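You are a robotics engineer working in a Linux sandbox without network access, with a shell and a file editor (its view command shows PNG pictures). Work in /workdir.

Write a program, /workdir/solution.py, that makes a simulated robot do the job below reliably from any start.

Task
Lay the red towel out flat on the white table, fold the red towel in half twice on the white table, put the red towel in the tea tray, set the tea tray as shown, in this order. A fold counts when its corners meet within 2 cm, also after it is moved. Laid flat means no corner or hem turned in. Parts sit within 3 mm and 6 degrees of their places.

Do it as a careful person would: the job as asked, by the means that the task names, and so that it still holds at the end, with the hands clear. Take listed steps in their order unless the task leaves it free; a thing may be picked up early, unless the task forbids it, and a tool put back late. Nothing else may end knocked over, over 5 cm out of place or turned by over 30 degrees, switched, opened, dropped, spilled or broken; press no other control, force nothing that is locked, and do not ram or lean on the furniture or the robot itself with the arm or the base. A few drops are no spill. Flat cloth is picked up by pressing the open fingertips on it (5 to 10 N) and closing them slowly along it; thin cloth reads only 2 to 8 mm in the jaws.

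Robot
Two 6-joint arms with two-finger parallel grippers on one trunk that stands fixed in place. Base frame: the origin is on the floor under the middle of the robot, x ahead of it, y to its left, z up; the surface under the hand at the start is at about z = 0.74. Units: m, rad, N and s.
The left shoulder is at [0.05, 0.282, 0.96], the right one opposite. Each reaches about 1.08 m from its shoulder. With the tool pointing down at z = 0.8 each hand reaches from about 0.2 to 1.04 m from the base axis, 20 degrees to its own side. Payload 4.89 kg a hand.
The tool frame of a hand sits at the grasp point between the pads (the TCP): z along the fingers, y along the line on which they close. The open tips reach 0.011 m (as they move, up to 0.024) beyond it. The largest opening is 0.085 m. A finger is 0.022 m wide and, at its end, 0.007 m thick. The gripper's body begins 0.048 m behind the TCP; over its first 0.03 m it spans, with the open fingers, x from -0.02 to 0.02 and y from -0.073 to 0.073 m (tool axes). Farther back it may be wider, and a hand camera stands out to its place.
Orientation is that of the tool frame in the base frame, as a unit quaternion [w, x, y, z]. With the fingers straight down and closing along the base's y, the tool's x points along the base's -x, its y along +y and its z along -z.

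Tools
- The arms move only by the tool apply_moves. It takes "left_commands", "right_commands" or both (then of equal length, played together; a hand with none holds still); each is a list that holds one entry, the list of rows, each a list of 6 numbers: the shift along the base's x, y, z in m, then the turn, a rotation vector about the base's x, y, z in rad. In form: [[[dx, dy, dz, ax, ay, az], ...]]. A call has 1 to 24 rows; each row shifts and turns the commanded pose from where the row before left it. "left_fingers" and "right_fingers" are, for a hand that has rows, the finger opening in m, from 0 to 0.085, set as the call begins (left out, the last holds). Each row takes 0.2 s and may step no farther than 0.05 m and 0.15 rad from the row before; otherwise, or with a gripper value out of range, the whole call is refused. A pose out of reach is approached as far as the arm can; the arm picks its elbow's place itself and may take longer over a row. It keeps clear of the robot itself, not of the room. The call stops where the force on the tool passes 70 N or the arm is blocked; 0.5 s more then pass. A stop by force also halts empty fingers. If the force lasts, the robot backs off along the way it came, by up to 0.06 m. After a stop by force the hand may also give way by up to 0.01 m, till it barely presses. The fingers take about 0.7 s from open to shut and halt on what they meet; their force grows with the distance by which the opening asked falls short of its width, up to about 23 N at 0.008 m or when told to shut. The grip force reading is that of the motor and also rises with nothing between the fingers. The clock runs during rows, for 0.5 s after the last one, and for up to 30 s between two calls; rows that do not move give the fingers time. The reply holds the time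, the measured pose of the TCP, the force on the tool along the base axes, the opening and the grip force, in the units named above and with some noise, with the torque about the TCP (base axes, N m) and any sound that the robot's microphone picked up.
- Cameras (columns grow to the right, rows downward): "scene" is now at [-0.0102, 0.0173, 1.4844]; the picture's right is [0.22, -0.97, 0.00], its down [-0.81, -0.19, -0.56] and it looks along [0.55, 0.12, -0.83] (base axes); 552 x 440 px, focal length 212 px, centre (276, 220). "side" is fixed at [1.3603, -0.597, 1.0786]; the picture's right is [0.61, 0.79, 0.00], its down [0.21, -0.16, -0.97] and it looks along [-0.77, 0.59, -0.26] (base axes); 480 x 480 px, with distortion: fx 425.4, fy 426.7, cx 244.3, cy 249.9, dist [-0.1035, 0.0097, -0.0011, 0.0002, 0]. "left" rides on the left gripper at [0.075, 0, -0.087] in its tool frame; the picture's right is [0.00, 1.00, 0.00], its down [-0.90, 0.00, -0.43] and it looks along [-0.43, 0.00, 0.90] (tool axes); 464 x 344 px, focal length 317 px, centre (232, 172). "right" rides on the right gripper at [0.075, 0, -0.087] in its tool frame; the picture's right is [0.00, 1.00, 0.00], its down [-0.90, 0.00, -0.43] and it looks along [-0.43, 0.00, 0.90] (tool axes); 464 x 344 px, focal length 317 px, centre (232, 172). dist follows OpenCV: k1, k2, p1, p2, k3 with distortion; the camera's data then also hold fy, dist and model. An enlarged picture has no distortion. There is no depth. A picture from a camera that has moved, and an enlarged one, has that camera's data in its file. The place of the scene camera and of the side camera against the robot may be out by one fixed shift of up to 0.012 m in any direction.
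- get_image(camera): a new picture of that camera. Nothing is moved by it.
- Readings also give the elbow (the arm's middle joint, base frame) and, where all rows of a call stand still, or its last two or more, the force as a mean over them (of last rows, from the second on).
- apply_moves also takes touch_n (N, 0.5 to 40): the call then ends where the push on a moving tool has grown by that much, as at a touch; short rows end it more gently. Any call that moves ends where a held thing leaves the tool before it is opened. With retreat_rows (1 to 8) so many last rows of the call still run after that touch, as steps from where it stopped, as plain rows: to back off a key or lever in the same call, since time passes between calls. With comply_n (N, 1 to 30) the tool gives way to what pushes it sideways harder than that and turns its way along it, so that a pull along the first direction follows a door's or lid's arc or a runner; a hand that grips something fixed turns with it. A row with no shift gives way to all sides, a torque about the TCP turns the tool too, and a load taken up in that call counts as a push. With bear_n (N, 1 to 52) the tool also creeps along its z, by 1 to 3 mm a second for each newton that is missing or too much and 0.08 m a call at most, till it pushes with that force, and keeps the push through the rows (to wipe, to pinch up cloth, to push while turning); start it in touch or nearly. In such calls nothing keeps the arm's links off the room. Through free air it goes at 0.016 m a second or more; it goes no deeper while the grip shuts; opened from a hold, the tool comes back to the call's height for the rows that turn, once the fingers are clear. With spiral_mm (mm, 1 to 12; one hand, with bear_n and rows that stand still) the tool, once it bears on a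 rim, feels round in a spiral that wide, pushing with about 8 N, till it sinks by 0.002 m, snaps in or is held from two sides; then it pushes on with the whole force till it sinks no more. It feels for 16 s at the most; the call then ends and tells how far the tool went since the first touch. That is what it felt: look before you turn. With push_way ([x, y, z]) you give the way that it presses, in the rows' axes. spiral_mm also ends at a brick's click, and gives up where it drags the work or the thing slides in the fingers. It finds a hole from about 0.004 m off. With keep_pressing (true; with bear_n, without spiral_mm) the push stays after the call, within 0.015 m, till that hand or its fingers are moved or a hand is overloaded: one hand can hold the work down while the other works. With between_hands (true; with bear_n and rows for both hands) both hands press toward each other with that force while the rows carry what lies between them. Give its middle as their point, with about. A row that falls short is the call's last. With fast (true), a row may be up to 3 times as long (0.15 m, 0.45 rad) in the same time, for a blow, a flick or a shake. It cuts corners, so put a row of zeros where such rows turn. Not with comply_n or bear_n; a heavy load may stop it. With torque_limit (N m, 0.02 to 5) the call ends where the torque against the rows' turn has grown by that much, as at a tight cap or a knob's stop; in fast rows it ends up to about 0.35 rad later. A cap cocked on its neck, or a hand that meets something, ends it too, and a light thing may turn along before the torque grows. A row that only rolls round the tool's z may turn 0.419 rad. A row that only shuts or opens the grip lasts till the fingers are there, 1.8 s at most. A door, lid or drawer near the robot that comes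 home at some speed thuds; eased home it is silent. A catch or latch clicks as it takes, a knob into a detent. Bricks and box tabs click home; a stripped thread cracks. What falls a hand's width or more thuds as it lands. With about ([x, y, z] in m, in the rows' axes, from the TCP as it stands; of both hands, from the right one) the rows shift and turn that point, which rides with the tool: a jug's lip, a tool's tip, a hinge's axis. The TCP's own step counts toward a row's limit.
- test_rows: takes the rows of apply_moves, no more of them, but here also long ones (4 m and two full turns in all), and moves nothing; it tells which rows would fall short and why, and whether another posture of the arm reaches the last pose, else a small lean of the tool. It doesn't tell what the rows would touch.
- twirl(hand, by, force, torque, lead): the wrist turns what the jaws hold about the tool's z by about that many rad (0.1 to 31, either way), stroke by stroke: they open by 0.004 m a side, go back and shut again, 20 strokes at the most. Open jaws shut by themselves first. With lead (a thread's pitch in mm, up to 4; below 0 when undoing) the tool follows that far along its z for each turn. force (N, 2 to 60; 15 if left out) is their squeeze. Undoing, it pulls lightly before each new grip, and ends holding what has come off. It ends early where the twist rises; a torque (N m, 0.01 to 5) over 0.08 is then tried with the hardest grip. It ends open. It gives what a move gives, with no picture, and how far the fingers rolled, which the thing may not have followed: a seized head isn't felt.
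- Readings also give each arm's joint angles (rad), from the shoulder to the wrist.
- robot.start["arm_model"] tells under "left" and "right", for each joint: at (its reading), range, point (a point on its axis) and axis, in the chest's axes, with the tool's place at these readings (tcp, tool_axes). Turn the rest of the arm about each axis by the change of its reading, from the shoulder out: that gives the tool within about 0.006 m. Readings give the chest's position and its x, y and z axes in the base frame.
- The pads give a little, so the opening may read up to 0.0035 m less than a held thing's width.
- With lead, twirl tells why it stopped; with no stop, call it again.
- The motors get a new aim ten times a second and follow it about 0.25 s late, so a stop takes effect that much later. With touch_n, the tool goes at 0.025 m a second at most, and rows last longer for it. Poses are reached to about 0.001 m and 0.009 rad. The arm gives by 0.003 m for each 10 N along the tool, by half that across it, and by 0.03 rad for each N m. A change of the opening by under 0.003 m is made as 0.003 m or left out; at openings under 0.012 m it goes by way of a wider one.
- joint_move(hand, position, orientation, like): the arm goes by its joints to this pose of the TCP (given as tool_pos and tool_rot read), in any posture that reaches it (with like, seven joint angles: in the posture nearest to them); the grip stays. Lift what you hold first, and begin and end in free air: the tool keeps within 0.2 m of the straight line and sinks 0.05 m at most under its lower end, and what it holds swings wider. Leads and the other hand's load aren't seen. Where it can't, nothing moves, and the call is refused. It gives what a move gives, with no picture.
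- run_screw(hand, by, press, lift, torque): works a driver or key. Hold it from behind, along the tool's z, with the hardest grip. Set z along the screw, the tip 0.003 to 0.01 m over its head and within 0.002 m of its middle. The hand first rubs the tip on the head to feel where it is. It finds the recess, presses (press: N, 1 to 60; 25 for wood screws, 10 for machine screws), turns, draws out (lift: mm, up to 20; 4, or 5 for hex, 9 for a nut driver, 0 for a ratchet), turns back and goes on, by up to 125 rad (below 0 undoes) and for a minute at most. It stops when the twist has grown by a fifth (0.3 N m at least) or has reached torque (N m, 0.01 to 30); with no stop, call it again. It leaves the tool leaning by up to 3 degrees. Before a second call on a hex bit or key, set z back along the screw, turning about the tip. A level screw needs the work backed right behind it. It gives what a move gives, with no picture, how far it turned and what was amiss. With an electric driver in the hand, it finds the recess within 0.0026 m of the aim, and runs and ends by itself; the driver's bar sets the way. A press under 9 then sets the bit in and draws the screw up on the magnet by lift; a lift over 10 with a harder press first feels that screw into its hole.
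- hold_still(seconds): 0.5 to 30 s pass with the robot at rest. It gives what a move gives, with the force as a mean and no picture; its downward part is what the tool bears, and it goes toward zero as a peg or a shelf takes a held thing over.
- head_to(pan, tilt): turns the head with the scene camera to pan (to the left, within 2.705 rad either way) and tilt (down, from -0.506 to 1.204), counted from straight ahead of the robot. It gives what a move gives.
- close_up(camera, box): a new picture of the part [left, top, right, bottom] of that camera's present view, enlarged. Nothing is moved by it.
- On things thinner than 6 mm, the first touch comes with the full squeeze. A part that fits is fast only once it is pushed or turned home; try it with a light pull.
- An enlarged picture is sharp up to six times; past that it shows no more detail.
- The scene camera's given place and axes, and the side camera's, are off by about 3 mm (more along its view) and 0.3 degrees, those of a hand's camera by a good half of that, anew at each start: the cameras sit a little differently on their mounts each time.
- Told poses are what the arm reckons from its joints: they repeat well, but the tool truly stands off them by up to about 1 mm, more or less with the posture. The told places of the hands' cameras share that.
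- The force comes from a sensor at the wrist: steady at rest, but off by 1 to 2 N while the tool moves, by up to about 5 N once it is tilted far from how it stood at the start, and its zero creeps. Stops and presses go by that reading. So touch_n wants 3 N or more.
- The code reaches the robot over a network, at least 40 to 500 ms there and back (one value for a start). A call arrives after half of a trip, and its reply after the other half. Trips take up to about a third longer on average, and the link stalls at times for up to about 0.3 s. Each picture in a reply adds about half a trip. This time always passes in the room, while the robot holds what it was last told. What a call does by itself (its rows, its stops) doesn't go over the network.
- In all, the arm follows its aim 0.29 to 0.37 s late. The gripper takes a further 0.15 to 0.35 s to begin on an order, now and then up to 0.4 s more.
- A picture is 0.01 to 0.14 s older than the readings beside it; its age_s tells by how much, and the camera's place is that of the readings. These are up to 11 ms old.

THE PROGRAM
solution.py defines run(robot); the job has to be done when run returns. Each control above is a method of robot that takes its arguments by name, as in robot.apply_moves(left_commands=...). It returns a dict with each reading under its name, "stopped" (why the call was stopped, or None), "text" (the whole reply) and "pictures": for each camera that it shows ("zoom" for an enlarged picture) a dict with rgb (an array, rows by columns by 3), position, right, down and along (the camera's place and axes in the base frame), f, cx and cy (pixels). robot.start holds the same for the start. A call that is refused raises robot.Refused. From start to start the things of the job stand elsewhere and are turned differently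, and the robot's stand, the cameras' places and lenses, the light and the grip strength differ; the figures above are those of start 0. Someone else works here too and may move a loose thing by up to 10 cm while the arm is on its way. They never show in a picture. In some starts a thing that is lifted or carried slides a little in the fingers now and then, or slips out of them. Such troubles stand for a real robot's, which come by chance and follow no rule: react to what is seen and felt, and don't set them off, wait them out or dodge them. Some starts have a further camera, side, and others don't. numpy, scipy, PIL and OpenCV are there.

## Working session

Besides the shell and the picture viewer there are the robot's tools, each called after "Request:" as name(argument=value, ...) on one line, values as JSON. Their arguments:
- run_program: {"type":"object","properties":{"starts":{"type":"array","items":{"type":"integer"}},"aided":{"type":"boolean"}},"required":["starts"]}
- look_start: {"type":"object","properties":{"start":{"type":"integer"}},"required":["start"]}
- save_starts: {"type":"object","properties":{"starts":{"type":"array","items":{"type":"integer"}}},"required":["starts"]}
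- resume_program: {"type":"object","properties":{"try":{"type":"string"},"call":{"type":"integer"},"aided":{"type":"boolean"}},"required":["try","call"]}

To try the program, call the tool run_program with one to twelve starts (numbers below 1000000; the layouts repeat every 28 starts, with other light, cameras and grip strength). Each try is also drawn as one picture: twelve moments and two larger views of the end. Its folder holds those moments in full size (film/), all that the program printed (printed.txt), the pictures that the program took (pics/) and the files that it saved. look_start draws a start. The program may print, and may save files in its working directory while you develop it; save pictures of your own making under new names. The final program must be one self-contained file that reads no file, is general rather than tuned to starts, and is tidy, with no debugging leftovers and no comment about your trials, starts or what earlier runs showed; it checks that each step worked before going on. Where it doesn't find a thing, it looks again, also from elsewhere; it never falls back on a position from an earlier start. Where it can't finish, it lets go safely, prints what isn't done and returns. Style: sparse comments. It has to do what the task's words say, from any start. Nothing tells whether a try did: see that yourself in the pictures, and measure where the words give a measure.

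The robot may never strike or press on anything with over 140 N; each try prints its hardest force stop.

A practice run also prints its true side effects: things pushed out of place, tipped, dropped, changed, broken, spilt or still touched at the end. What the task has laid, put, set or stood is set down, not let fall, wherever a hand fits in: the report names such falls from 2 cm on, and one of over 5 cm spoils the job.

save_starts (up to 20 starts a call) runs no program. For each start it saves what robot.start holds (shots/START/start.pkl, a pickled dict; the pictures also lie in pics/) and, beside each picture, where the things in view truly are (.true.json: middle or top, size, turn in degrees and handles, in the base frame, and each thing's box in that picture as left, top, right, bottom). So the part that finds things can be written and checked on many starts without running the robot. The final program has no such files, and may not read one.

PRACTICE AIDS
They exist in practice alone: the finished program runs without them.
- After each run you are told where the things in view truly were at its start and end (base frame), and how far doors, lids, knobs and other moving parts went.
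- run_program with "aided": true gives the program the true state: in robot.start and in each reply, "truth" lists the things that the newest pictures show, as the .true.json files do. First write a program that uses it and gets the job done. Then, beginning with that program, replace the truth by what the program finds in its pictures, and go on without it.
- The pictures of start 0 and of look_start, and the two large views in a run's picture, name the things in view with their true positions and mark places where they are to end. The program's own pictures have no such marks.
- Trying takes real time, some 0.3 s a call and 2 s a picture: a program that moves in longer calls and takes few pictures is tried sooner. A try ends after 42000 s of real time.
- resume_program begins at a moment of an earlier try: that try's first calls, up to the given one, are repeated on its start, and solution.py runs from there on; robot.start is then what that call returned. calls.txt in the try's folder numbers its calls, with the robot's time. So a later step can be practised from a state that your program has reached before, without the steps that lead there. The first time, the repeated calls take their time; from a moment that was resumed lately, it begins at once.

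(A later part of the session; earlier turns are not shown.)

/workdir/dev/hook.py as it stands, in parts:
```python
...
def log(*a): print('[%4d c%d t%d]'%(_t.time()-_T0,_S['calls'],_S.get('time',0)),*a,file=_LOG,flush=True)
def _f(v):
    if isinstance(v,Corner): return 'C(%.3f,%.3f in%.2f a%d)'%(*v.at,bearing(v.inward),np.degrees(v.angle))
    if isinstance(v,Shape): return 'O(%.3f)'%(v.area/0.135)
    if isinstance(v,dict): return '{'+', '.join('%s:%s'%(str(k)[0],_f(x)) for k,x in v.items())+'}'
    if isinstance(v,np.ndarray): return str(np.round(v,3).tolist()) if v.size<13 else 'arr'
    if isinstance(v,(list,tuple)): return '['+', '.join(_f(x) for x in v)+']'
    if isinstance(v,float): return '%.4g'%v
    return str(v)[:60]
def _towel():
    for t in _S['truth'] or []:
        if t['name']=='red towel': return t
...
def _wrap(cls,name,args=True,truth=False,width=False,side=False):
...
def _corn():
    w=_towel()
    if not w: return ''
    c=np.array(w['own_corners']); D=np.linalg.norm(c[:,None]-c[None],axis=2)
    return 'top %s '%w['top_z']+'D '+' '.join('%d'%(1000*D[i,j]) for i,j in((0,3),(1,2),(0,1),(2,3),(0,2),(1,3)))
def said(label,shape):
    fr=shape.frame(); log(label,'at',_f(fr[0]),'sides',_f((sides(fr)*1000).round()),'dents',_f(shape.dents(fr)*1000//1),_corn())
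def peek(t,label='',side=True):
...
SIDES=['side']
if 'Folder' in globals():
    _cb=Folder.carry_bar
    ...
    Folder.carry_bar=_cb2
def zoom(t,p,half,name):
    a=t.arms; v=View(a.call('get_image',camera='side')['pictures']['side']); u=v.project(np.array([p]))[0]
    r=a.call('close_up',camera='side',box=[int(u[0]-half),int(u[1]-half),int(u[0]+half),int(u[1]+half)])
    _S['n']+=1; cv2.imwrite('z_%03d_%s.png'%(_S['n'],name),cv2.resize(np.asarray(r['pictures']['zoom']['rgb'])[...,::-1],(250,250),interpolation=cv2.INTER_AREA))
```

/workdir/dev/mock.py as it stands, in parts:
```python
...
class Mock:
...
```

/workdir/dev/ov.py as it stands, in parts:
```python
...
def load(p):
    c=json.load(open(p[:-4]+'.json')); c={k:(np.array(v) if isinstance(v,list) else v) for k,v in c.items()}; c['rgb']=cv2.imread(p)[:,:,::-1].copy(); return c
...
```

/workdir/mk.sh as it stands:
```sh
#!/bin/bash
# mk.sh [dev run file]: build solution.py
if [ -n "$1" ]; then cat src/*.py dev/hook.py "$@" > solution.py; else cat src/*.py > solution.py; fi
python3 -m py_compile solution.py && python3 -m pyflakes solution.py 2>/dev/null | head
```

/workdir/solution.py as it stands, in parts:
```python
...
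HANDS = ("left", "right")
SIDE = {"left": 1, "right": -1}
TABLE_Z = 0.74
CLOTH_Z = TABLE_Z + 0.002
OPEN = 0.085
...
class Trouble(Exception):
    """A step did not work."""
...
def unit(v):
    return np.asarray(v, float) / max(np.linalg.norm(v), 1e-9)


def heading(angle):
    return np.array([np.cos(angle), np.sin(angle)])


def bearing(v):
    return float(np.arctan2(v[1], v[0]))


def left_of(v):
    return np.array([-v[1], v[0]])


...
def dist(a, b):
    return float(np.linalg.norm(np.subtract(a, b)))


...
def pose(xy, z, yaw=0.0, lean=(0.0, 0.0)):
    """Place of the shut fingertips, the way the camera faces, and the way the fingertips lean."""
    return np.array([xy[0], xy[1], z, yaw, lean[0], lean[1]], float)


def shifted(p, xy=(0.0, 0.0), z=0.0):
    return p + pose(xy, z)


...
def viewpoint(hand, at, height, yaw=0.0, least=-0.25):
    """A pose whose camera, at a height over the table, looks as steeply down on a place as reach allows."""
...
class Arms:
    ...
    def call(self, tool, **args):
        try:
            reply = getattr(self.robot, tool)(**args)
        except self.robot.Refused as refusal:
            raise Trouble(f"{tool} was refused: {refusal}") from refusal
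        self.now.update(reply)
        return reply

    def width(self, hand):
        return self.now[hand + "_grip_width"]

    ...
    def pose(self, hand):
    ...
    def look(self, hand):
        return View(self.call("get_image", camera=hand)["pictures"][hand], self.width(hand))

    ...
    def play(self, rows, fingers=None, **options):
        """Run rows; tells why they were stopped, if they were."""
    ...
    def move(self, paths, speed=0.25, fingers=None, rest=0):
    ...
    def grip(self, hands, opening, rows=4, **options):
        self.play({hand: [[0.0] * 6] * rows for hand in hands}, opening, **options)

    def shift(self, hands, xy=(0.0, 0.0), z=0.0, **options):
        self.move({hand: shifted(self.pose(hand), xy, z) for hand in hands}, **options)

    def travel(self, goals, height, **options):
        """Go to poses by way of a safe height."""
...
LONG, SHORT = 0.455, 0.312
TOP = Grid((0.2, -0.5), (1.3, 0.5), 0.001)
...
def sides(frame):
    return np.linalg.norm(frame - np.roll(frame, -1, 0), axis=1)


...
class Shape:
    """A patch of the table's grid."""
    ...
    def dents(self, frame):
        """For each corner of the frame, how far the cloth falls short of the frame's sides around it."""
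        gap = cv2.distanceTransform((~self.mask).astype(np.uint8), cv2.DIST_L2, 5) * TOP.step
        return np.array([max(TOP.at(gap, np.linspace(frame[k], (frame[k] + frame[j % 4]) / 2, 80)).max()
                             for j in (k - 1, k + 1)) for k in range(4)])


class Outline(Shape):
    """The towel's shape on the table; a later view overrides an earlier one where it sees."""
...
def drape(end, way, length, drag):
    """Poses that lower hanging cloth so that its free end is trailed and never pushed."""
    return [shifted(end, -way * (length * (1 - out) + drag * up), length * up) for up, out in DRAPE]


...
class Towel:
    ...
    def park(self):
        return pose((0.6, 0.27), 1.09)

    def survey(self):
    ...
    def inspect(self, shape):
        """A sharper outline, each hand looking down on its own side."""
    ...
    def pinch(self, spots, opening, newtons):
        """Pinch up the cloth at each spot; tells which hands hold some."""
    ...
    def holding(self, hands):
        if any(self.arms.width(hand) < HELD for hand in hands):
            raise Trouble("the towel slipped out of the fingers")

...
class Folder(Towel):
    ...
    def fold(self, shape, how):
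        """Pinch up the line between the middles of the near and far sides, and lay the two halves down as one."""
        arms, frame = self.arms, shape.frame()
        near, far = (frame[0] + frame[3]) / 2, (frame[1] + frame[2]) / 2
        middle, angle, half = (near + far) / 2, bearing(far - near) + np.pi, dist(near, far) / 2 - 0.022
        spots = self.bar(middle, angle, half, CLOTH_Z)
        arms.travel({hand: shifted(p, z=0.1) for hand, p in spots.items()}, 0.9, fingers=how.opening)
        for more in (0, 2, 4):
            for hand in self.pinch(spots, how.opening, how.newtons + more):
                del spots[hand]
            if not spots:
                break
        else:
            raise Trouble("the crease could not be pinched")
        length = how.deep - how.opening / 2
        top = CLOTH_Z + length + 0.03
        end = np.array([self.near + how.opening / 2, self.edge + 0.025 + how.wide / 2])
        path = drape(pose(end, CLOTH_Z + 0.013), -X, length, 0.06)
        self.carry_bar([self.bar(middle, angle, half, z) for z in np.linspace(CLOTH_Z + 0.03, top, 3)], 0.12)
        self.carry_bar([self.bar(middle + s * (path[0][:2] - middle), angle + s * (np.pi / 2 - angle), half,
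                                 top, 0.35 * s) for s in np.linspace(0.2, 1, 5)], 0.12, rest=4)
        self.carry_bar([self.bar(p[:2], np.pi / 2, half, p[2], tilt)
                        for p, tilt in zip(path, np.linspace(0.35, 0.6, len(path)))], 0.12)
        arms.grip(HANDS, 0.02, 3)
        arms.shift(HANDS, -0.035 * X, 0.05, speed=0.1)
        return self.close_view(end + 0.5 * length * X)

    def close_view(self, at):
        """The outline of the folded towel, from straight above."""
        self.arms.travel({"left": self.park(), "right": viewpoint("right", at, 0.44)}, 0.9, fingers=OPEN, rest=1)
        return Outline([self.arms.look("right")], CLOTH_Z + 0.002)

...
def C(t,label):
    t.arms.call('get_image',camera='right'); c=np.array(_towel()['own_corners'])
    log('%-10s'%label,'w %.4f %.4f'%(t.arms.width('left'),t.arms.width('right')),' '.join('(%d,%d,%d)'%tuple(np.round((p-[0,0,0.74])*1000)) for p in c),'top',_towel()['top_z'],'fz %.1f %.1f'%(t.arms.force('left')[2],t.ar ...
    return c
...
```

Request:
resume_program(try="051_start100", call=72, aided=true)

```text
start 100: the program ran to its end; ended at 263 s after 26 calls; force stops 0; side effects: none; picture: runs/053_start100/film.png
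truly, at the start (base frame, m): red towel middle [0.93, -0.049, 0.768], its own corners [[0.955, -0.044, 0.741], [1.036, -0.049, 0.741], [0.87, -0.022, 0.755], [0.772, -0.105, 0.743]], 17% lying open; white table top [0.87, 0.085, 0.74], turned 0.0 degrees; tea tray top [0.395, -0.138, 0.744], turned 0.0 degrees; glass holder middle [0.347, 0.111, 0.755], turned -88.0 degrees; gold-rimmed tea glass middle [0.256, 0.119, 0.78], turned 77.0 degrees; glass holder middle [0.444, 0.107, 0.755], turned 107.0 degrees; gold-rimmed tea glass middle [0.365, 0.206, 0.78], turned -4.0 degrees; glass holder middle [0.552, 0.2, 0.755], turned 160.0 degrees; gold-rimmed tea glass middle [0.446, 0.199, 0.78], turned -6.0 degrees; sugar shaker middle [0.528, 0.112, 0.772], turned -17.0 degrees; tea tray leaflet middle [0.44, 0.344, 0.873], turned 0.0 degrees; tea tray middle [0.395, -0.095, 0.752], turned 0.0 degrees; upholstery button middle [0.52, 0.5, 0.806], turned 90.0 degrees; button press lever middle [0.375, 0.582, 1.125], turned to -0.0 degrees (shut 0.0, open 80.0); button press ram middle [0.36, 0.55, 0.896], slid to 0.0 (shut 0.0, open 0.042); upholstery button middle [0.52, 0.545, 0.806], turned 90.0 degrees
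truly, at the end (base frame, m): red towel middle [0.791, -0.107, 0.751], its own corners [[0.84, -0.245, 0.741], [0.862, -0.238, 0.741], [0.873, 0.0, 0.741], [0.849, -0.154, 0.741]], 31% lying open; white table top [0.87, 0.085, 0.74], turned 0.0 degrees; tea tray top [0.395, -0.138, 0.744], turned 0.0 degrees; glass holder middle [0.347, 0.111, 0.755], turned -88.0 degrees; gold-rimmed tea glass middle [0.256, 0.119, 0.78], turned 77.0 degrees; glass holder middle [0.444, 0.107, 0.755], turned 107.0 degrees; gold-rimmed tea glass middle [0.365, 0.206, 0.78], turned -4.0 degrees; glass holder middle [0.552, 0.2, 0.755], turned 160.0 degrees; gold-rimmed tea glass middle [0.446, 0.199, 0.78], turned -6.0 degrees; sugar shaker middle [0.528, 0.112, 0.772], turned -17.0 degrees; tea tray leaflet middle [0.44, 0.344, 0.873], turned 0.0 degrees; button press lever middle [0.375, 0.582, 1.125], turned to -0.0 degrees (shut 0.0, open 80.0); upholstery button middle [0.52, 0.5, 0.806], turned 90.0 degrees; hex nut middle [0.64, 0.543, 0.809], turned 90.0 degrees; hex nut middle [0.686, 0.545, 0.809], turned 92.0 degrees; upholstery button middle [0.52, 0.545, 0.806], turned 90.0 degrees
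truly, parts that move: button press lever turns from 0 (shut) to 80 (open) degrees: -0 at the start, -0 to -0 on the way, -0 at the end; button press ram slides from 0 (shut) to 42 (open) mm: 0 at the start, 0 to 0 on the way, 0 at the end
```

```bash
cd /workdir && cut -c1-200 runs/053_start100/log.txt
```

```text
[   4 c3 t210] start      w 0.0848 0.0853 (910,-265,2) (911,51,2) (908,53,1) (902,-263,1) top 0.754 fz 0.3 0.1
[  19 c7 t220] down       w 0.0753 0.0756 (910,-265,2) (911,51,2) (908,53,1) (902,-263,1) top 0.754 fz 4.2 5.5
[  38 c9 t224] w0.045     w 0.0443 0.0435 (914,-248,2) (911,36,2) (909,38,1) (906,-246,1) top 0.762 fz 6.5 4.6
[  59 c11 t228] w0.02      w 0.0159 0.0184 (910,-238,2) (908,24,2) (901,36,1) (904,-238,1) top 0.766 fz 6.8 5.3
[ 115 c13 t235] w0         w 0.0065 0.0111 (909,-236,2) (898,24,2) (889,39,1) (904,-236,1) top 0.767 fz 5.6 5.1
[ 130 c15 t238] up         w 0.0041 0.0108 (908,-234,2) (897,29,2) (888,44,1) (903,-233,1) top 0.783 fz -0.4 0.0
[ 145 c17 t241] bar        w 0.0041 0.0108 (911,-127,25) (899,-84,10) (823,-7,1) (850,-161,1) top 0.908 fz -0.6 -0.4
[ 172 c19 t246] bar        w 0.0041 0.0108 (864,-251,26) (916,-244,10) (868,8,1) (855,-157,1) top 0.908 fz -1.4 0.1
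[ 198 c21 t251] bar        w 0.0041 0.0105 (840,-245,1) (862,-238,1) (872,0,1) (848,-154,1) top 0.784 fz 0.5 0.0
[ 219 c25 t260] FOLD at [0.693, -0.261] sides [195.0, 266.0, 185.0, 232.0] dents [6.0, 28.0, 31.0, 11.0] top 0.783 D 91 238 23 155 247 84
[ 220 c26 t260] end        w 0.0848 0.0853 (840,-245,1) (862,-238,1) (873,0,1) (849,-154,1) top 0.783 fz 0.2 0.4
```

```bash
cd /workdir && cp src/e_fold.py dev/e_fold_old.txt && cat > src/e_fold.py <<'E'


# ---------------------------------------------------------------- folding

JUT = 0.035  # how far the folded towel is pushed over the table's edge
CREASE = 0.042  # opening for pinching up the first crease


def ends(frame):
    """The middles of a frame's right and left sides."""
    return (frame[0] + frame[1]) / 2, (frame[2] + frame[3]) / 2


class Folder(Towel):
    def close_view(self, at, height=0.44):
        """The outline of the folded towel, from straight above."""
        self.arms.travel({"left": self.park(), "right": viewpoint("right", at, height)}, 0.9, fingers=OPEN, rest=1)
        return Outline([self.arms.look("right")], CLOTH_Z + 0.002)

    def fold_lengthwise(self, shape):
        """Pinch up both ends of the long middle line, and lay the two halves down as one."""
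        arms = self.arms
        right, left = ends(shape.frame())
        half = dist(left, right) / 2 - 0.022

        def bar(middle, z, angle=np.pi / 2, tilt=0.0):
            return {hand: pose(middle + SIDE[hand] * half * heading(angle), z, angle - np.pi * (hand == "right"),
                               tilt * X) for hand in HANDS}

        def carry(steps, **options):
            self.carry({hand: [step[hand] for step in steps] for hand in HANDS}, 0.12, **options)

        spots = bar((left + right) / 2, CLOTH_Z, bearing(left - right))
        arms.travel({hand: shifted(p, z=0.1) for hand, p in spots.items()}, 0.88, fingers=CREASE)
        if len(self.pinch(spots, CREASE, 8)) < 2:
            raise Trouble("the crease could not be pinched")
        length = (SHORT - CREASE) / 2
        end = np.array([self.near + 0.035 + CREASE / 2, self.mid])
        path = drape(pose(end, CLOTH_Z + 0.013), -X, length, 0.06)
        top = CLOTH_Z + length + 0.03
        carry([{hand: shifted(p, z=top - CLOTH_Z) for hand, p in spots.items()}, bar(path[0][:2], top, tilt=0.35)], rest=4)
        carry([bar(p[:2], p[2], tilt=tilt) for p, tilt in zip(path, np.linspace(0.35, 0.6, len(path)))])
        arms.grip(HANDS, 0.02, 3)
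        arms.shift(HANDS, -0.035 * X, 0.05, speed=0.1)
        return self.inspect(self.close_view(end + 0.5 * length * X))

    def slide_out(self, shape):
        """Press on the folded towel and slide it till its right end juts over the table's edge."""
        arms = self.arms
        end = ends(shape.frame())[0]
        by = self.edge - JUT - end[1]
        spot = pose(end + 0.07 * Y, CLOTH_Z - 0.008, np.pi / 2)
        arms.travel({"left": self.park(), "right": shifted(spot, z=0.04)}, 0.86, fingers=OPEN)
        arms.move({"right": shifted(spot, z=0.003)}, 0.06)
        arms.grip(["right"], OPEN, 4, bear_n=3)
        count = int(np.ceil(abs(by) / 0.008))
        arms.play({"right": [[0, by / count, 0, 0, 0, 0]] * count}, bear_n=3)
        arms.shift(["right"], z=0.08)
        return self.close_view(shape.middle + by * Y)

    def take_end(self, shape):
        """Take the jutting end by its faces; tells where the fingertips are."""
        arms = self.arms
        right, left = ends(shape.frame())
        way = unit(left - right)
        at = right + way * (self.edge - 0.004 - right[1]) / way[1]
        yaw = bearing(way) - np.pi / 2
        jaws = pose(at, TABLE_Z + 0.003, yaw, 1.4 * way)
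        arms.move({"right": [pose(at - 0.1 * way, 0.9, yaw, 0.8 * way), shifted(jaws, -0.08 * way)]}, fingers=0.07)
        arms.move({"right": jaws}, 0.08)
        arms.grip(["right"], 0.0, 5)
        self.holding(["right"])
        return at

    def left_end(self, near):
        """The middle of the strip's left end and the way it points, as the left hand sees them."""
        self.arms.move({"left": viewpoint("left", near, 0.3, -0.8)}, rest=1)
        mask = Outline([self.arms.look("left")], CLOTH_Z + 0.002).mask
        frame = Shape(mask & (TOP.y > TOP.y[mask.any(0)].max() - 0.11), "towel").frame()
        return ends(frame)[1], unit(left_of(frame[2] - frame[3]) + ends(frame)[1] - ends(frame)[0])

    def fold_crosswise(self, shape):
        """Take the strip's right end, draw the strip to the edge and lay that end on the other."""
        arms = self.arms
        length = dist(*ends(shape.frame()))
        shape = self.slide_out(shape)
        end = ends(shape.frame())[1]
        at = self.take_end(shape)
        clamped, way = length - dist(at, end), unit(end - at)
        end = end - way * (end[1] - self.edge - length / 2 - 0.035)

        def over(back, up, lean):
            return pose(end - back * way, CLOTH_Z + up, bearing(way) - np.pi / 2, lean * way)

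        free, half = length - clamped, length / 2
        self.carry({"right": [over(free, 0.02, 1.35), over(free - 0.04, 0.07, 0.9), over(free - 0.12, 0.14, 0.4),
                              over(half, half - clamped - 0.01, -0.1), over(0.15, 0.12, -0.6)]}, 0.1, rest=2)
        end, way = self.left_end(end)
        arms.move({"left": self.park()})
        self.carry({"right": [over(clamped + 0.04, 0.06, -0.8), over(clamped, 0.035, -0.8),
                              over(clamped, 0.012, -0.8)]}, 0.07)
        arms.grip(["right"], 0.022, 3)
        arms.shift(["right"], 0.05 * way, 0.055, speed=0.08)
        return self.close_view(end - way * half / 2)

    def put_in(self, shape, middle, angle, floor):
        """Lay the folded towel in the tray, whose long way is at an angle."""
        arms = self.arms
        x = self.take_end(self.slide_out(shape))[0]
        length, way = LONG / 2 - JUT, heading(angle)
        top = floor + length + 0.05
        self.carry({"right": [pose((x, self.edge + out), TABLE_Z + up, 0.0, (0, lean)) for out, up, lean in
                              ((0.0, 0.03, 1.3), (0.03, 0.1, 1.0), (0.09, 0.17, 0.5), (0.14, top - TABLE_Z, 0.0))]}, 0.12)
        path = drape(pose(middle + (LONG / 4 - JUT) * way, floor + 0.014, angle + np.pi / 2), way, length, 0.02)
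        self.carry({"right": shifted(path[0], z=top - path[0][2])}, 0.15, rest=4)
        self.carry({"right": [p + pose((0, 0), 0, lean=-tilt * way)
                              for p, tilt in zip(path, np.linspace(0.0, 0.7, len(path)))]}, 0.1)
        arms.grip(["right"], 0.022, 3)
        arms.shift(["right"], 0.05 * way, 0.055, speed=0.08)
E
python3 - <<'E'
import re
s=open('/workdir/dev/hook.py').read()
i=s.index("if 'Folder' in globals():"); j=s.index("def zoom(")
s=s[:i]+'''def C(t,label,cam='right'):
    t.arms.call('get_image',camera=cam); c=np.array(_towel()['own_corners'])
    log('%-10s'%label,'w %.4f %.4f'%(t.arms.width('left'),t.arms.width('right')),' '.join('(%d,%d,%d)'%tuple(np.round((p-[0,0,0.74])*1000)) for p in c),'top',_towel()['top_z'])
    return c
def _cs():
    w=_towel()
    return ' '.join('(%d,%d,%d)'%tuple(np.round((np.array(p)-[0,0,0.74])*1000)) for p in w['own_corners']) if w else ''
'''+s[j:]
s=s.replace("_f(shape.dents(fr)*1000//1),_corn())","_f(shape.dents(fr)*1000//1),_corn(),_cs())")
open('/workdir/dev/hook.py','w').write(s)
E
cat > dev/r7.py <<'E'
_cy=Towel.carry
def _cy2(self,*a,**k):
    _cy(self,*a,**k)
    try: C(self,'carry','side')
    except Exception as e: log(e)
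Towel.carry=_cy2
_wrap(Folder,'left_end'); _wrap(Folder,'take_end',width=True)
def run(robot):
    arms=Arms(robot); t=Folder(arms); t.edge=-0.281; t.mid=t.edge+LONG/2+0.022
    shape=t.inspect(t.survey())
    shape=t.fold_lengthwise(shape); said('FOLD',shape)
    shape=t.fold_crosswise(shape); said('FOLD',shape)
    mid=np.array([0.395,t.edge+0.143])
    t.put_in(shape,mid,0.0,0.746); log('w',arms.width('right'))
    said('IN',t.close_view(mid))
E
./mk.sh dev/r7.py; cat > /tmp/m.py <<'E'
import sys; sys.argv=['x']
exec(open('/workdir/dev/mock.py').read().split("if __name__")[0])
os.makedirs('/tmp/mock',exist_ok=True); os.chdir('/tmp/mock')
g=runpy.run_path('/workdir/solution.py')
g['run'](Mock()); print(open('log.txt').read()[-2500:])
E
python3 /tmp/m.py; ls runs/051_start100/pics | head -5; ls runs/051_start100/pics | grep -c side
```

```text
[   0 c2 t2] < survey O(1.013)  
[   1 c5 t5] < inspect O(1.012)  
[   1 c5 t5] FLAT sides [302.0, 450.0, 302.0, 450.0] dents [0.0, 0.0, 1.0, 1.0] sp [6.0, 5.0, 5.0, 6.0] [1.72, 1.74, 1.78, 1.79]
[   1 c7 t12] > pinch {l:[0.83, 0.163, 0.742, 1.571, 0.0, 0.0], r:[0.83, -0.243, 0.742, -1.571, 0.0, 0.0]} 0.042 8
[   1 c11 t17] < pinch [left, right] w 0.0030 0.0030 
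[   1 c13 t21] 'NoneType' object is not subscriptable
[   1 c15 t25] 'NoneType' object is not subscriptable
[   2 c22 t35] < inspect O(1.012)  
[   2 c22 t35] FLAT sides [302.0, 450.0, 302.0, 450.0] dents [0.0, 0.0, 1.0, 1.0] sp [6.0, 5.0, 6.0, 6.0] [1.79, 1.79, 1.79, 1.79]
[   2 c22 t35] FOLD at [0.679, -0.265] sides [302.0, 450.0, 302.0, 450.0] dents [0.0, 0.0, 1.0, 1.0]  
[   3 c29 t48] > take_end O(0.945)
[   3 c32 t55] < take_end [0.837, -0.285] w 0.0850 0.0030 
[   3 c35 t63] 'NoneType' object is not subscriptable
[   3 c35 t63] > left_end [0.837, -0.021]
[   3 c37 t66] < left_end [[0.935, 0.162], [0.299, 0.954]]  
[   3 c41 t76] 'NoneType' object is not subscriptable
[   3 c45 t82] FOLD at [0.754, -0.253] sides [227.0, 452.0, 226.0, 437.0] dents [21.0, 3.0, 0.0, 0.0]  
[   4 c52 t95] > take_end O(0.812)
[   4 c55 t101] < take_end [0.859, -0.285] w 0.0850 0.0030 
[   4 c57 t105] 'NoneType' object is not subscriptable
[   4 c59 t110] 'NoneType' object is not subscriptable
[   4 c61 t115] 'NoneType' object is not subscriptable
[   4 c63 t118] w 0.022
[   4 c65 t122] IN at [0.678, -0.264] sides [77.0, 282.0, 77.0, 277.0] dents [0.0, 0.0, 0.0, 0.0]  

000_left.json
000_left.png
000_right.json
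000_right.png
000_scene.json
2
```

Request:
resume_program(try="051_start100", call=60, aided=true)

```text
start 100: the program crashed; ended at 266 s after 36 calls; force stops 0; side effects: tt towel is still touched; picture: runs/054_start100/film.png
truly, at the start (base frame, m): red towel middle [0.93, -0.049, 0.768], its own corners [[0.955, -0.044, 0.741], [1.036, -0.049, 0.741], [0.87, -0.022, 0.755], [0.772, -0.105, 0.743]], 17% lying open; white table top [0.87, 0.085, 0.74], turned 0.0 degrees; tea tray top [0.395, -0.138, 0.744], turned 0.0 degrees; glass holder middle [0.347, 0.111, 0.755], turned -88.0 degrees; gold-rimmed tea glass middle [0.256, 0.119, 0.78], turned 77.0 degrees; glass holder middle [0.444, 0.107, 0.755], turned 107.0 degrees; gold-rimmed tea glass middle [0.365, 0.206, 0.78], turned -4.0 degrees; glass holder middle [0.552, 0.2, 0.755], turned 160.0 degrees; gold-rimmed tea glass middle [0.446, 0.199, 0.78], turned -6.0 degrees; sugar shaker middle [0.528, 0.112, 0.772], turned -17.0 degrees; tea tray leaflet middle [0.44, 0.344, 0.873], turned 0.0 degrees; tea tray middle [0.395, -0.095, 0.752], turned 0.0 degrees; upholstery button middle [0.52, 0.5, 0.806], turned 90.0 degrees; button press lever middle [0.375, 0.582, 1.125], turned to -0.0 degrees (shut 0.0, open 80.0); button press ram middle [0.36, 0.55, 0.896], slid to 0.0 (shut 0.0, open 0.042); upholstery button middle [0.52, 0.545, 0.806], turned 90.0 degrees
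truly, at the end (base frame, m): red towel middle [0.8, -0.17, 0.765], its own corners [[0.875, -0.018, 0.743], [0.873, -0.018, 0.741], [0.853, -0.13, 0.854], [0.837, -0.116, 0.834]], 30% lying open; white table top [0.87, 0.085, 0.74], turned 0.0 degrees; tea tray top [0.395, -0.138, 0.744], turned 0.0 degrees; glass holder middle [0.347, 0.111, 0.755], turned -88.0 degrees; gold-rimmed tea glass middle [0.256, 0.119, 0.78], turned 77.0 degrees; glass holder middle [0.444, 0.107, 0.755], turned 107.0 degrees; gold-rimmed tea glass middle [0.365, 0.206, 0.78], turned -4.0 degrees; glass holder middle [0.552, 0.2, 0.755], turned 160.0 degrees; gold-rimmed tea glass middle [0.446, 0.199, 0.78], turned -6.0 degrees; sugar shaker middle [0.528, 0.112, 0.772], turned -17.0 degrees; tea tray middle [0.395, -0.095, 0.752], turned 0.0 degrees
truly, parts that move: button press lever turns from 0 (shut) to 80 (open) degrees: -0 at the start, -0 to -0 on the way, -0 at the end; button press ram slides from 0 (shut) to 42 (open) mm: 0 at the start, 0 to 0 on the way, 0 at the end
Traceback (most recent call last):
  File "solution.py", line 951, in run
    shape=t.fold_crosswise(shape); said('FOLD',shape)
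  File "solution.py", line 820, in fold_crosswise
    end, way = self.left_end(end)
               ~~~~~~~~~~~~~^^^^^
  File "solution.py", line 874, in w
    try: r=f(self,*a,**k)
           ~^^^^^^^^^^^^^
  File "solution.py", line 799, in left_end
    self.arms.move({"left": viewpoint("left", near, 0.3, -0.8)}, rest=1)
    ~~~~~~~~~~~~~~^^^^^^^^^^^^^^^^^^^^^^^^^^^^^^^^^^^^^^^^^^^^^^^^^^^^^^
  File "solution.py", line 242, in move
    raise Trouble(f"the {hand} hand fell short")
<run_path>.Trouble: the left hand fell short
```

```bash
cd /workdir && d=$(ls -d runs/*_start100 | tail -1); echo $d; cut -c1-220 $d/log.txt; ls $d/pics | grep side.png; cat sv.sh om.sh
```

```text
runs/054_start100
[ 664 c2 t171] < survey O(1.061)  TRUE [[0.993, 0.192, 0.741], [0.677, 0.196, 0.741], [0.676, -0.262, 0.741], [0.991, -0.258, 0.741]] sides [316, 458, 315, 450] top 0.745 open 1.0
[ 669 c5 t177] < inspect O(1.058)  TRUE [[0.993, 0.192, 0.741], [0.677, 0.196, 0.741], [0.676, -0.262, 0.741], [0.991, -0.258, 0.741]] sides [316, 458, 315, 450] top 0.745 open 1.0
[ 669 c5 t177] FLAT sides [313.0, 444.0, 316.0, 461.0] dents [2.0, 2.0, 2.0, 1.0] sp [0.0, 5.0, 6.0, 1.0] [1.62, 1.65, 1.77, 1.8]
[ 677 c7 t187] > pinch {l:[0.834, 0.168, 0.742, 1.568, 0.0, 0.0], r:[0.833, -0.24, 0.742, -1.573, 0.0, 0.0]} 0.042 8
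[ 726 c11 t200] < pinch [left, right] w 0.0024 0.0024 
[ 751 c13 t204] carry      w 0.0024 0.0024 (964,199,27) (944,199,23) (934,-259,23) (947,-256,29) top 0.921
[ 787 c15 t210] carry      w 0.0024 0.0024 (878,196,3) (876,196,1) (875,-263,1) (875,-260,3) top 0.773
[ 814 c22 t225] < inspect O(0.526)  TRUE [[0.878, 0.196, 0.743], [0.876, 0.196, 0.741], [0.875, -0.263, 0.741], [0.875, -0.26, 0.743]] sides [2, 459, 3, 456] top 0.754 open 0.51
[ 814 c22 t225] notflat sides [156.0, 459.0, 153.0, 450.0] dents [2.0, 5.0, 5.0, 2.0] sp [6.0, 158.0, 156.0, 7.0] [1.59, 1.73, 1.74, 1.74]
[ 814 c22 t225] FOLD at [0.723, -0.26] sides [156.0, 459.0, 153.0, 450.0] dents [2.0, 5.0, 5.0, 2.0] top 0.754 D 456 459 2 3 459 456 (878,196,3) (876,196,1) (875,-263,1) (875,-260,3)
[ 836 c29 t243] > take_end O(0.515)
[ 848 c32 t253] < take_end [0.8, -0.285] w 0.0853 0.0024 
[ 879 c35 t262] carry      w 0.0853 0.0024 (875,-18,3) (873,-18,1) (853,-130,114) (837,-116,94) top 0.879
[ 879 c35 t262] > left_end [0.805, -0.019]
[ 888 c36 t265] ! left_end the left hand fell short
100_side.png
103_side.png
126_side.png
#!/bin/bash
# sv.sh run nside nright : montage of the last side and right pictures
python3 - "$@" <<'PY'
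import glob,cv2,numpy as np,sys
r=sys.argv[1]; n=int(sys.argv[2]); m=int(sys.argv[3])
f=(sorted(glob.glob('/workdir/runs/%s/pics/*side.png'%r))[-n:] if n else [])+(sorted(glob.glob('/workdir/runs/%s/pics/*right.png'%r))[-m:] if m else [])
ims=[cv2.imread(x) for x in f]
ims=[cv2.resize(i[100:,:] if i.shape[0]==480 else i,(400,310)) for i in ims]
while len(ims)%3: ims.append(ims[0]*0)
cv2.imwrite('/workdir/v/m1.png',np.vstack([np.hstack(ims[i:i+3]) for i in range(0,len(ims),3)]))
PY
#!/bin/bash
# om.sh cols files... : montage of small outline drawings
python3 - "$@" <<'PY'
import sys,cv2,numpy as np,re
cols=int(sys.argv[1]); ims=[]
for f in sys.argv[2:]:
    im=cv2.imread(f)
    if im.shape[0]>260: s=250/im.shape[0]; im=cv2.resize(im,None,fx=s,fy=s,interpolation=cv2.INTER_AREA)
    b=np.zeros((250,336,3),np.uint8); im=im[:250,:336]; b[:im.shape[0],:im.shape[1]]=im
    cv2.putText(b,re.sub(r'runs/|pics/|start|\.png','',f),(3,244),0,0.45,(0,255,255),1); ims.append(b)
while len(ims)%cols: ims.append(np.zeros_like(ims[0]))
cv2.imwrite('v/m1.png',np.vstack([np.hstack(ims[i:i+cols]) for i in range(0,len(ims),cols)]))
PY
```

```bash
cd /workdir && cat > dev/sidecrop.py <<'E'
import sys,cv2,numpy as np
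ims=[]
for f in sys.argv[1:]:
    im=cv2.imread(f); 
    if im.shape[0]==480: im=im[130:430,60:420]
    im=cv2.resize(im,(432,360),interpolation=cv2.INTER_CUBIC); ims.append(im)
while len(ims)%3 and len(ims)>3: ims.append(ims[0]*0)
cv2.imwrite('v/m1.png',np.vstack([np.hstack(ims[i:i+3]) for i in range(0,len(ims),3)]))
E
python3 dev/sidecrop.py runs/054_start100/pics/{103,126}_side.png runs/054_start100/film/$(ls runs/054_start100/film | tail -1); ls runs/054_start100/film; tail -3 runs/054_start100/calls.txt; cat runs/054_start100/printed.txt | tail -3
```

```text
00_0s.png
01_19s.png
02_41s.png
03_61s.png
04_83s.png
05_99s.png
06_115s.png
07_136s.png
08_162s.png
09_198s.png
10_238s.png
11_266s.png
94 262.6 s apply_moves
95 262.9 s get_image
96 265.8 s apply_moves
  File "solution.py", line 242, in move
    raise Trouble(f"the {hand} hand fell short")
<run_path>.Trouble: the left hand fell short
```

View /workdir/v/m1.png

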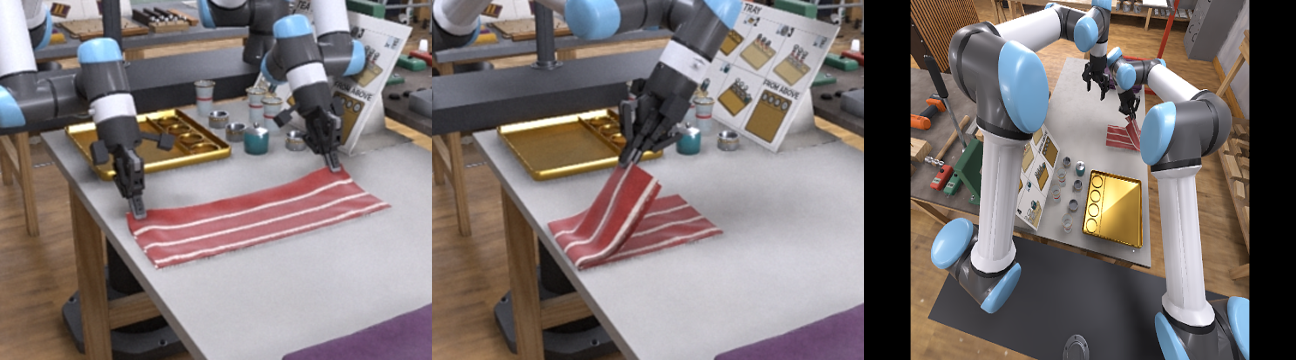

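```bash
cd /workdir && python3 - <<'E'
s=open('src/e_fold.py').read()
old=s[s.index('        self.carry({"right": [over(free, 0.02, 1.35)'):s.index('        arms.grip(["right"], 0.022, 3)\n        arms.shift(["right"], 0.05 * way, 0.055, speed=0.08)\n        return self.close_view(end - way')]
new='''        self.carry({"right": [over(free, 0.02, 1.35), over(free - 0.04, 0.07, 0.9), over(free - 0.12, 0.14, 0.4)]}, 0.1)
        end, way = self.left_end(end)
        arms.move({"left": self.park()})
        self.carry({"right": [over(half, half - clamped - 0.01, -0.1), over(0.15, 0.12, -0.6),
                              over(clamped + 0.04, 0.06, -0.8), over(clamped, 0.035, -0.8)]}, 0.1)
        self.carry({"right": over(clamped, 0.012, -0.8)}, 0.06)
'''
s=s.replace(old,new)
open('src/e_fold.py','w').write(s)
s=open('dev/r7.py').read()
s=s.replace("""    shape=t.inspect(t.survey())
    shape=t.fold_lengthwise(shape); said('FOLD',shape)
""","""    shape=t.inspect(t.close_view(np.array([0.8,t.mid]))); said('FOLD',shape)
""")
open('dev/r7.py','w').write(s)
E
./mk.sh dev/r7.py; python3 /tmp/m.py | tail -3; sed -n 78,84p runs/054_start100/calls.txt
```

```text
[   2 c47 t86] w 0.022
[   3 c49 t90] IN at [0.678, -0.264] sides [77.0, 282.0, 77.0, 277.0] dents [0.0, 0.0, 0.0, 0.0]  

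78 219.5 s apply_moves
79 219.9 s get_image
80 225.4 s apply_moves
81 225.9 s get_image
82 226.6 s get_image
83 231.8 s apply_moves
84 233.7 s apply_moves
```

Request:
resume_program(try="054_start100", call=82, aided=true)

```text
start 100: the program ran to its end; ended at 347 s after 48 calls; force stops 0; side effects: none; picture: runs/055_start100/film.png
truly, at the start (base frame, m): red towel middle [0.93, -0.049, 0.768], its own corners [[0.955, -0.044, 0.741], [1.036, -0.049, 0.741], [0.87, -0.022, 0.755], [0.772, -0.105, 0.743]], 17% lying open; white table top [0.87, 0.085, 0.74], turned 0.0 degrees; tea tray top [0.395, -0.138, 0.744], turned 0.0 degrees; glass holder middle [0.347, 0.111, 0.755], turned -88.0 degrees; gold-rimmed tea glass middle [0.256, 0.119, 0.78], turned 77.0 degrees; glass holder middle [0.444, 0.107, 0.755], turned 107.0 degrees; gold-rimmed tea glass middle [0.365, 0.206, 0.78], turned -4.0 degrees; glass holder middle [0.552, 0.2, 0.755], turned 160.0 degrees; gold-rimmed tea glass middle [0.446, 0.199, 0.78], turned -6.0 degrees; sugar shaker middle [0.528, 0.112, 0.772], turned -17.0 degrees; tea tray leaflet middle [0.44, 0.344, 0.873], turned 0.0 degrees; tea tray middle [0.395, -0.095, 0.752], turned 0.0 degrees; upholstery button middle [0.52, 0.5, 0.806], turned 90.0 degrees; button press lever middle [0.375, 0.582, 1.125], turned to -0.0 degrees (shut 0.0, open 80.0); button press ram middle [0.36, 0.55, 0.896], slid to 0.0 (shut 0.0, open 0.042); upholstery button middle [0.52, 0.545, 0.806], turned 90.0 degrees
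truly, at the end (base frame, m): red towel middle [0.385, -0.134, 0.748], its own corners [[0.28, -0.057, 0.745], [0.294, -0.054, 0.745], [0.275, -0.054, 0.746], [0.273, -0.057, 0.745]], 26% lying open; white table top [0.87, 0.085, 0.74], turned 0.0 degrees; tea tray top [0.395, -0.138, 0.744], turned 0.0 degrees; glass holder middle [0.347, 0.111, 0.755], turned -88.0 degrees; gold-rimmed tea glass middle [0.256, 0.119, 0.78], turned 77.0 degrees; glass holder middle [0.444, 0.107, 0.755], turned 107.0 degrees; gold-rimmed tea glass middle [0.365, 0.206, 0.78], turned -4.0 degrees; glass holder middle [0.552, 0.2, 0.755], turned 160.0 degrees; gold-rimmed tea glass middle [0.446, 0.199, 0.78], turned -6.0 degrees; sugar shaker middle [0.528, 0.112, 0.772], turned -17.0 degrees; tea tray middle [0.395, -0.095, 0.752], turned 0.0 degrees; tea tray leaflet middle [0.423, 0.363, 0.873], turned 0.0 degrees; button press lever middle [0.375, 0.582, 1.125], turned to -0.0 degrees (shut 0.0, open 80.0); upholstery button middle [0.52, 0.5, 0.806], turned 90.0 degrees; upholstery button middle [0.52, 0.545, 0.806], turned 90.0 degrees; button press ram middle [0.36, 0.55, 0.896], slid to 0.0 (shut 0.0, open 0.042)
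truly, parts that move: button press lever turns from 0 (shut) to 80 (open) degrees: -0 at the start, -0 to -0 on the way, -0 at the end; button press ram slides from 0 (shut) to 42 (open) mm: 0 at the start, 0 to 0 on the way, 0 at the end
```

```bash
cd /workdir && d=$(ls -d runs/*_start100 | tail -1); echo $d; cut -c1-220 $d/log.txt; python3 dev/sidecrop.py $(ls $d/pics/*side.png | tail -6)
```

```text
runs/055_start100
[ 121 c5 t236] < inspect O(0.526)  TRUE [[0.878, 0.196, 0.743], [0.876, 0.196, 0.741], [0.875, -0.263, 0.741], [0.875, -0.26, 0.743]] sides [2, 459, 3, 456] top 0.754 open 0.51
[ 121 c5 t236] notflat sides [156.0, 459.0, 153.0, 450.0] dents [2.0, 5.0, 6.0, 1.0] sp [7.0, 158.0, 156.0, 6.0] [1.7, 1.73, 1.82, 1.95]
[ 121 c5 t236] FOLD at [0.724, -0.26] sides [156.0, 459.0, 153.0, 450.0] dents [2.0, 5.0, 6.0, 1.0] top 0.754 D 456 459 2 3 459 456 (878,196,3) (876,196,1) (875,-263,1) (875,-260,3)
[ 145 c12 t254] > take_end O(0.519)
[ 159 c15 t264] < take_end [0.801, -0.285] w 0.0853 0.0024 
[ 181 c17 t269] carry      w 0.0853 0.0024 (880,-24,3) (879,-24,1) (847,-391,138) (853,-385,132) top 0.894
[ 181 c17 t269] > left_end [0.807, -0.019]
[ 197 c19 t273] < left_end [[0.8, -0.024], [-0.002, 1.0]]  
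[ 242 c22 t282] carry      w 0.0853 0.0024 (880,-24,3) (879,-24,1) (865,-18,32) (866,-20,15) top 0.793
[ 251 c24 t284] carry      w 0.0853 0.0024 (880,-24,3) (879,-24,1) (866,-18,11) (871,-20,4) top 0.77
[ 270 c28 t293] FOLD at [0.724, -0.246] sides [156.0, 230.0, 154.0, 230.0] dents [0.0, 3.0, 6.0, 0.0] top 0.758 D 8 12 2 5 13 7 (881,-23,3) (879,-23,1) (870,-16,6) (874,-19,5)
[ 302 c35 t310] > take_end O(0.264)
[ 320 c38 t320] < take_end [0.8, -0.285] w 0.0853 0.0043 
[ 351 c40 t324] carry      w 0.0853 0.0041 (871,-160,41) (857,-178,42) (871,-148,41) (868,-153,38) top 1.008
[ 393 c42 t330] carry      w 0.0853 0.0041 (268,-65,41) (280,-71,42) (257,-67,41) (263,-68,38) top 1.008
[ 435 c44 t336] carry      w 0.0853 0.0041 (280,-57,5) (295,-54,5) (276,-54,6) (274,-57,5) top 0.776
[ 455 c46 t341] w 0.0219
[ 459 c48 t345] IN at [0.266, -0.208] sides [225.0, 153.0, 231.0, 150.0] dents [1.0, 1.0, 3.0, 8.0] top 0.764 D 7 19 14 3 5 21 (280,-57,5) (294,-54,5) (275,-54,6) (273,-57,5)
```

```bash
cd /workdir && ls runs/055_start100/pics | tail -5; ls runs/055_start100; cat dev/kin.py | head -40; python3 - <<'E'
import pickle,numpy as np
s=pickle.load(open('/workdir/shots/0/start.pkl','rb'))
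for h in('left','right'):
    m=s['arm_model'][h]
    print(h,{k:(v if k!='joints' else '') for k,v in m.items()} if isinstance(m,dict) else m)
    if isinstance(m,dict) and 'joints' in m:
        for j in m['joints']: print(j)
E
```

```text
161_side.png
163_side.json
163_side.png
168_right.json
168_right.png
calls.txt
film
film.png
log.txt
o_001_1.png
o_002_3.png
o_003_1.png
o_004_1.png
o_005_1.png
o_006_1.png
o_007_1.png
pics
printed.txt
solution.py
import numpy as np
from scipy.spatial.transform import Rotation as Rot
DOWN=np.diag([-1.,1,-1])
def rv(v):
    v=np.asarray(v,float); a=np.linalg.norm(v)
    if a<1e-12: return np.eye(3)
    x,y,z=v/a; K=np.array([[0,-z,y],[z,0,-x],[-y,x,0]])
    return np.eye(3)+np.sin(a)*K+(1-np.cos(a))*K@K
def Rz(a): return rv([0,0,a])
def Rx(a): return rv([a,0,0])
def Ry(a): return rv([0,a,0])
class Kin:
    def __init__(s,m,chest):
        s.at=np.array(m['at']); s.pt=np.array(m['point'])+chest; s.ax=np.array(m['axis']); s.tcp=np.array(m['tcp'])+chest
        s.R0=np.array(m['tool_axes']).T; s.rng=np.array(m['range'])
    def fk(s,q):
        R=np.eye(3); t=np.zeros(3); P=[];A=[]
        for i in range(7):
            p=R@s.pt[i]+t; a=R@s.ax[i]; P.append(p);A.append(a)
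            Ri=rv(a*(q[i]-s.at[i])); R=Ri@R; t=Ri@(t-p)+p
        return R@s.tcp+t,R@s.R0,np.array(P),np.array(A)
    def ik(s,p,R,q=None):
        q=(s.at if q is None else q).copy()
        for it in range(80):
            t,Rt,P,A=s.fk(q)
            e=np.r_[p-t,0.3*Rot.from_matrix(R@Rt.T).as_rotvec()]
            if np.linalg.norm(e)<2e-4: return q,True
            J=np.vstack([np.cross(A,t-P).T,0.3*A.T])
            dq=J.T@np.linalg.solve(J@J.T+1e-4*np.eye(6),e)
            q=np.clip(q+dq*min(1,0.4/np.abs(dq).max()),s.rng[:,0]+[0,0,0,0.15,0,0,0],s.rng[:,1])
        return q,False
left {'at': [0.06946, 0.13073, 0.0, 1.61844, 1.75022, 1.57027, 0.06946], 'range': [[-2.96706, 2.96706], [-1.65806, 1.95477], [0.0, 0.0], [0.03491, 2.86234], [-1.15192, 4.76475], [-2.96706, 2.96706], [-3.05433, 3.05433]], 'point': [[0.06, 0.42, 0.0], [0.0504, 0.2823, 0.0], [0.0504, 0.2823, 0.0], [0.1148, 0.4092, 0.4214], [0.4996, 0.3824, 0.3519], [0.4908, 0.2557, 0.3519], [0.5907, 0.2487, 0.252]], 'axis': [[0.0, 0.0, -1.0], [0.0695, 0.9976, 0.0], [0.0, 0.0, 0.0], [0.0695, 0.9976, 0.0], [-0.0695, -0.9976, 0.0], [0.9976, -0.0695, 0.0011], [-0.0011, 0.0006, 1.0]], 'slides': [False, False, False, False, False, False, False], 'tcp': [0.5908, 0.2486, 0.1099], 'tool_axes': [[-1.0, 0.0001, -0.0011], [0.0001, 1.0, -0.0006], [0.0011, -0.0006, -1.0]]}
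right {'at': [0.2597, 0.12409, 0.0, 1.71723, 1.84237, 1.57149, 0.25813], 'range': [[-2.96706, 2.96706], [-1.65806, 1.95477], [0.0, 0.0], [0.03491, 2.86234], [-1.15192, 4.76475], [-2.96706, 2.96706], [-3.05433, 3.05433]], 'point': [[0.06, -0.42, 0.0], [0.0246, -0.2866, 0.0], [0.0246, -0.2866, 0.0], [0.1091, -0.3997, 0.4217], [0.4742, -0.3028, 0.3169], [0.4416, -0.18, 0.3169], [0.5383, -0.1544, 0.217]], 'axis': [[0.0, 0.0, 1.0], [-0.2567, 0.9665, 0.0], [0.0, 0.0, 0.0], [-0.2567, 0.9665, 0.0], [0.2567, -0.9665, 0.0], [-0.9665, -0.2567, -0.0009], [0.0011, -0.0004, -1.0]], 'slides': [False, False, False, False, False, False, False], 'tcp': [0.5385, -0.1544, 0.075], 'tool_axes': [[-1.0, -0.0015, -0.0011], [-0.0015, 1.0, -0.0004], [0.0011, -0.0004, -1.0]]}
```

View /workdir/v/m1.png

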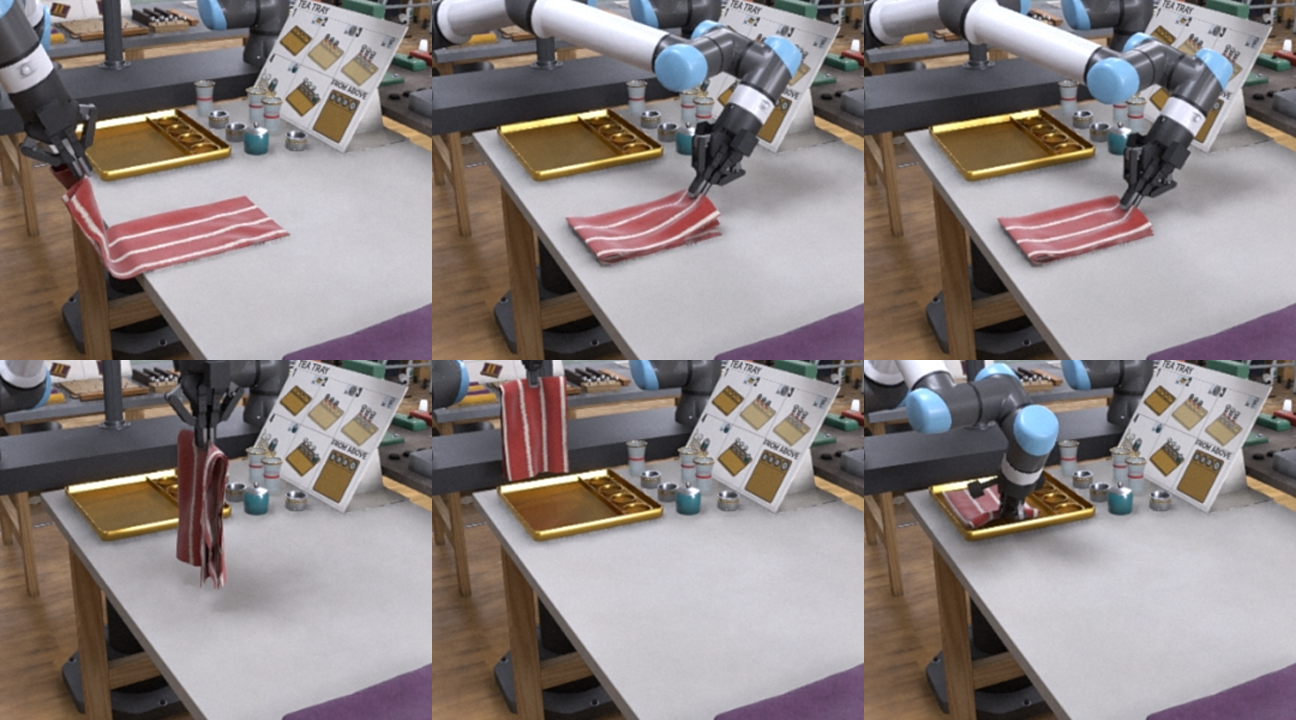

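```bash
cd /workdir && python3 - <<'E'
s=open('src/e_fold.py').read()
old=s[s.index('    def slide_out'):s.index('    def take_end')]
new='''    def push(self, start, end):
        """Press on the folded towel with open fingers and move it along the table."""
        arms = self.arms
        arms.travel({"left": self.park(), "right": shifted(start, z=0.04)}, 0.86, fingers=OPEN)
        arms.move({"right": shifted(start, z=0.003)}, 0.06)
        arms.grip(["right"], OPEN, 4, bear_n=3)
        way = end - start
        count = int(max(np.linalg.norm(way[:2]) / 0.008, abs(way[3]) / 0.07)) + 1
        arms.play({"right": [[way[0] / count, way[1] / count, 0, 0, 0, way[3] / count]] * count}, bear_n=3)
        arms.shift(["right"], z=0.08)

    def slide_out(self, shape):
        """Slide the towel till its right end juts over the table's edge."""
        end = ends(shape.frame())[0]
        by = (self.edge - JUT - end[1]) * Y
        spot = pose(end + 0.07 * Y, CLOTH_Z - 0.008, np.pi / 2)
        self.push(spot, shifted(spot, by))
        return self.close_view(shape.middle + by)

    def turn_round(self, shape):
        self.push(*(pose(shape.middle, CLOTH_Z - 0.008, yaw) for yaw in (-np.pi / 2, np.pi / 2)))
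        return self.close_view(shape.middle)

'''
s=s.replace(old,new)
s=s.replace("length, 0.02)\n        self.carry({\"right\": shifted(path[0]","length, 0.03)\n        self.carry({\"right\": shifted(path[0]")
open('src/e_fold.py','w').write(s)
s=open('dev/r7.py').read()
s=s[:s.index('def run')]+'''_so=Folder.slide_out
def _so2(self,sh):
    sh=_so(self,sh); said('SLID',sh); return sh
Folder.slide_out=_so2
def run(robot):
    arms=Arms(robot); t=Folder(arms); t.edge=-0.281; t.mid=t.edge+LONG/2+0.022
    shape=t.close_view(np.array([0.8,-0.135])); said('FOLD',shape)
    shape=t.turn_round(shape); said('TURNED',shape)
    mid=np.array([0.395,t.edge+0.143])
    t.put_in(shape,mid,0.0,0.746); log('w',arms.width('right'))
    said('IN',t.close_view(mid))
'''
open('dev/r7.py','w').write(s)
E
./mk.sh dev/r7.py; python3 /tmp/m.py | tail -3; sed -n 108,112p runs/055_start100/calls.txt; python3 dev/sidecrop.py runs/054_start100/pics/{000,100,126}_side.png
```

```text
[   1 c28 t60] w 0.022
[   1 c30 t64] IN at [0.678, -0.264] sides [77.0, 282.0, 77.0, 277.0] dents [0.0, 0.0, 0.0, 0.0]  

108 290.1 s apply_moves
109 293.1 s apply_moves
110 293.5 s get_image
111 298.2 s apply_moves
112 300.1 s apply_moves[ WARN:0@0.008] global loadsave.cpp:275 findDecoder imread_('runs/054_start100/pics/000_side.png'): can't open/read file: check file path/integrity
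Traceback (most recent call last):
  File "/workdir/dev/sidecrop.py", line 5, in <module>
    if im.shape[0]==480: im=im[130:430,60:420]
       ^^^^^^^^
AttributeError: 'NoneType' object has no attribute 'shape'
```

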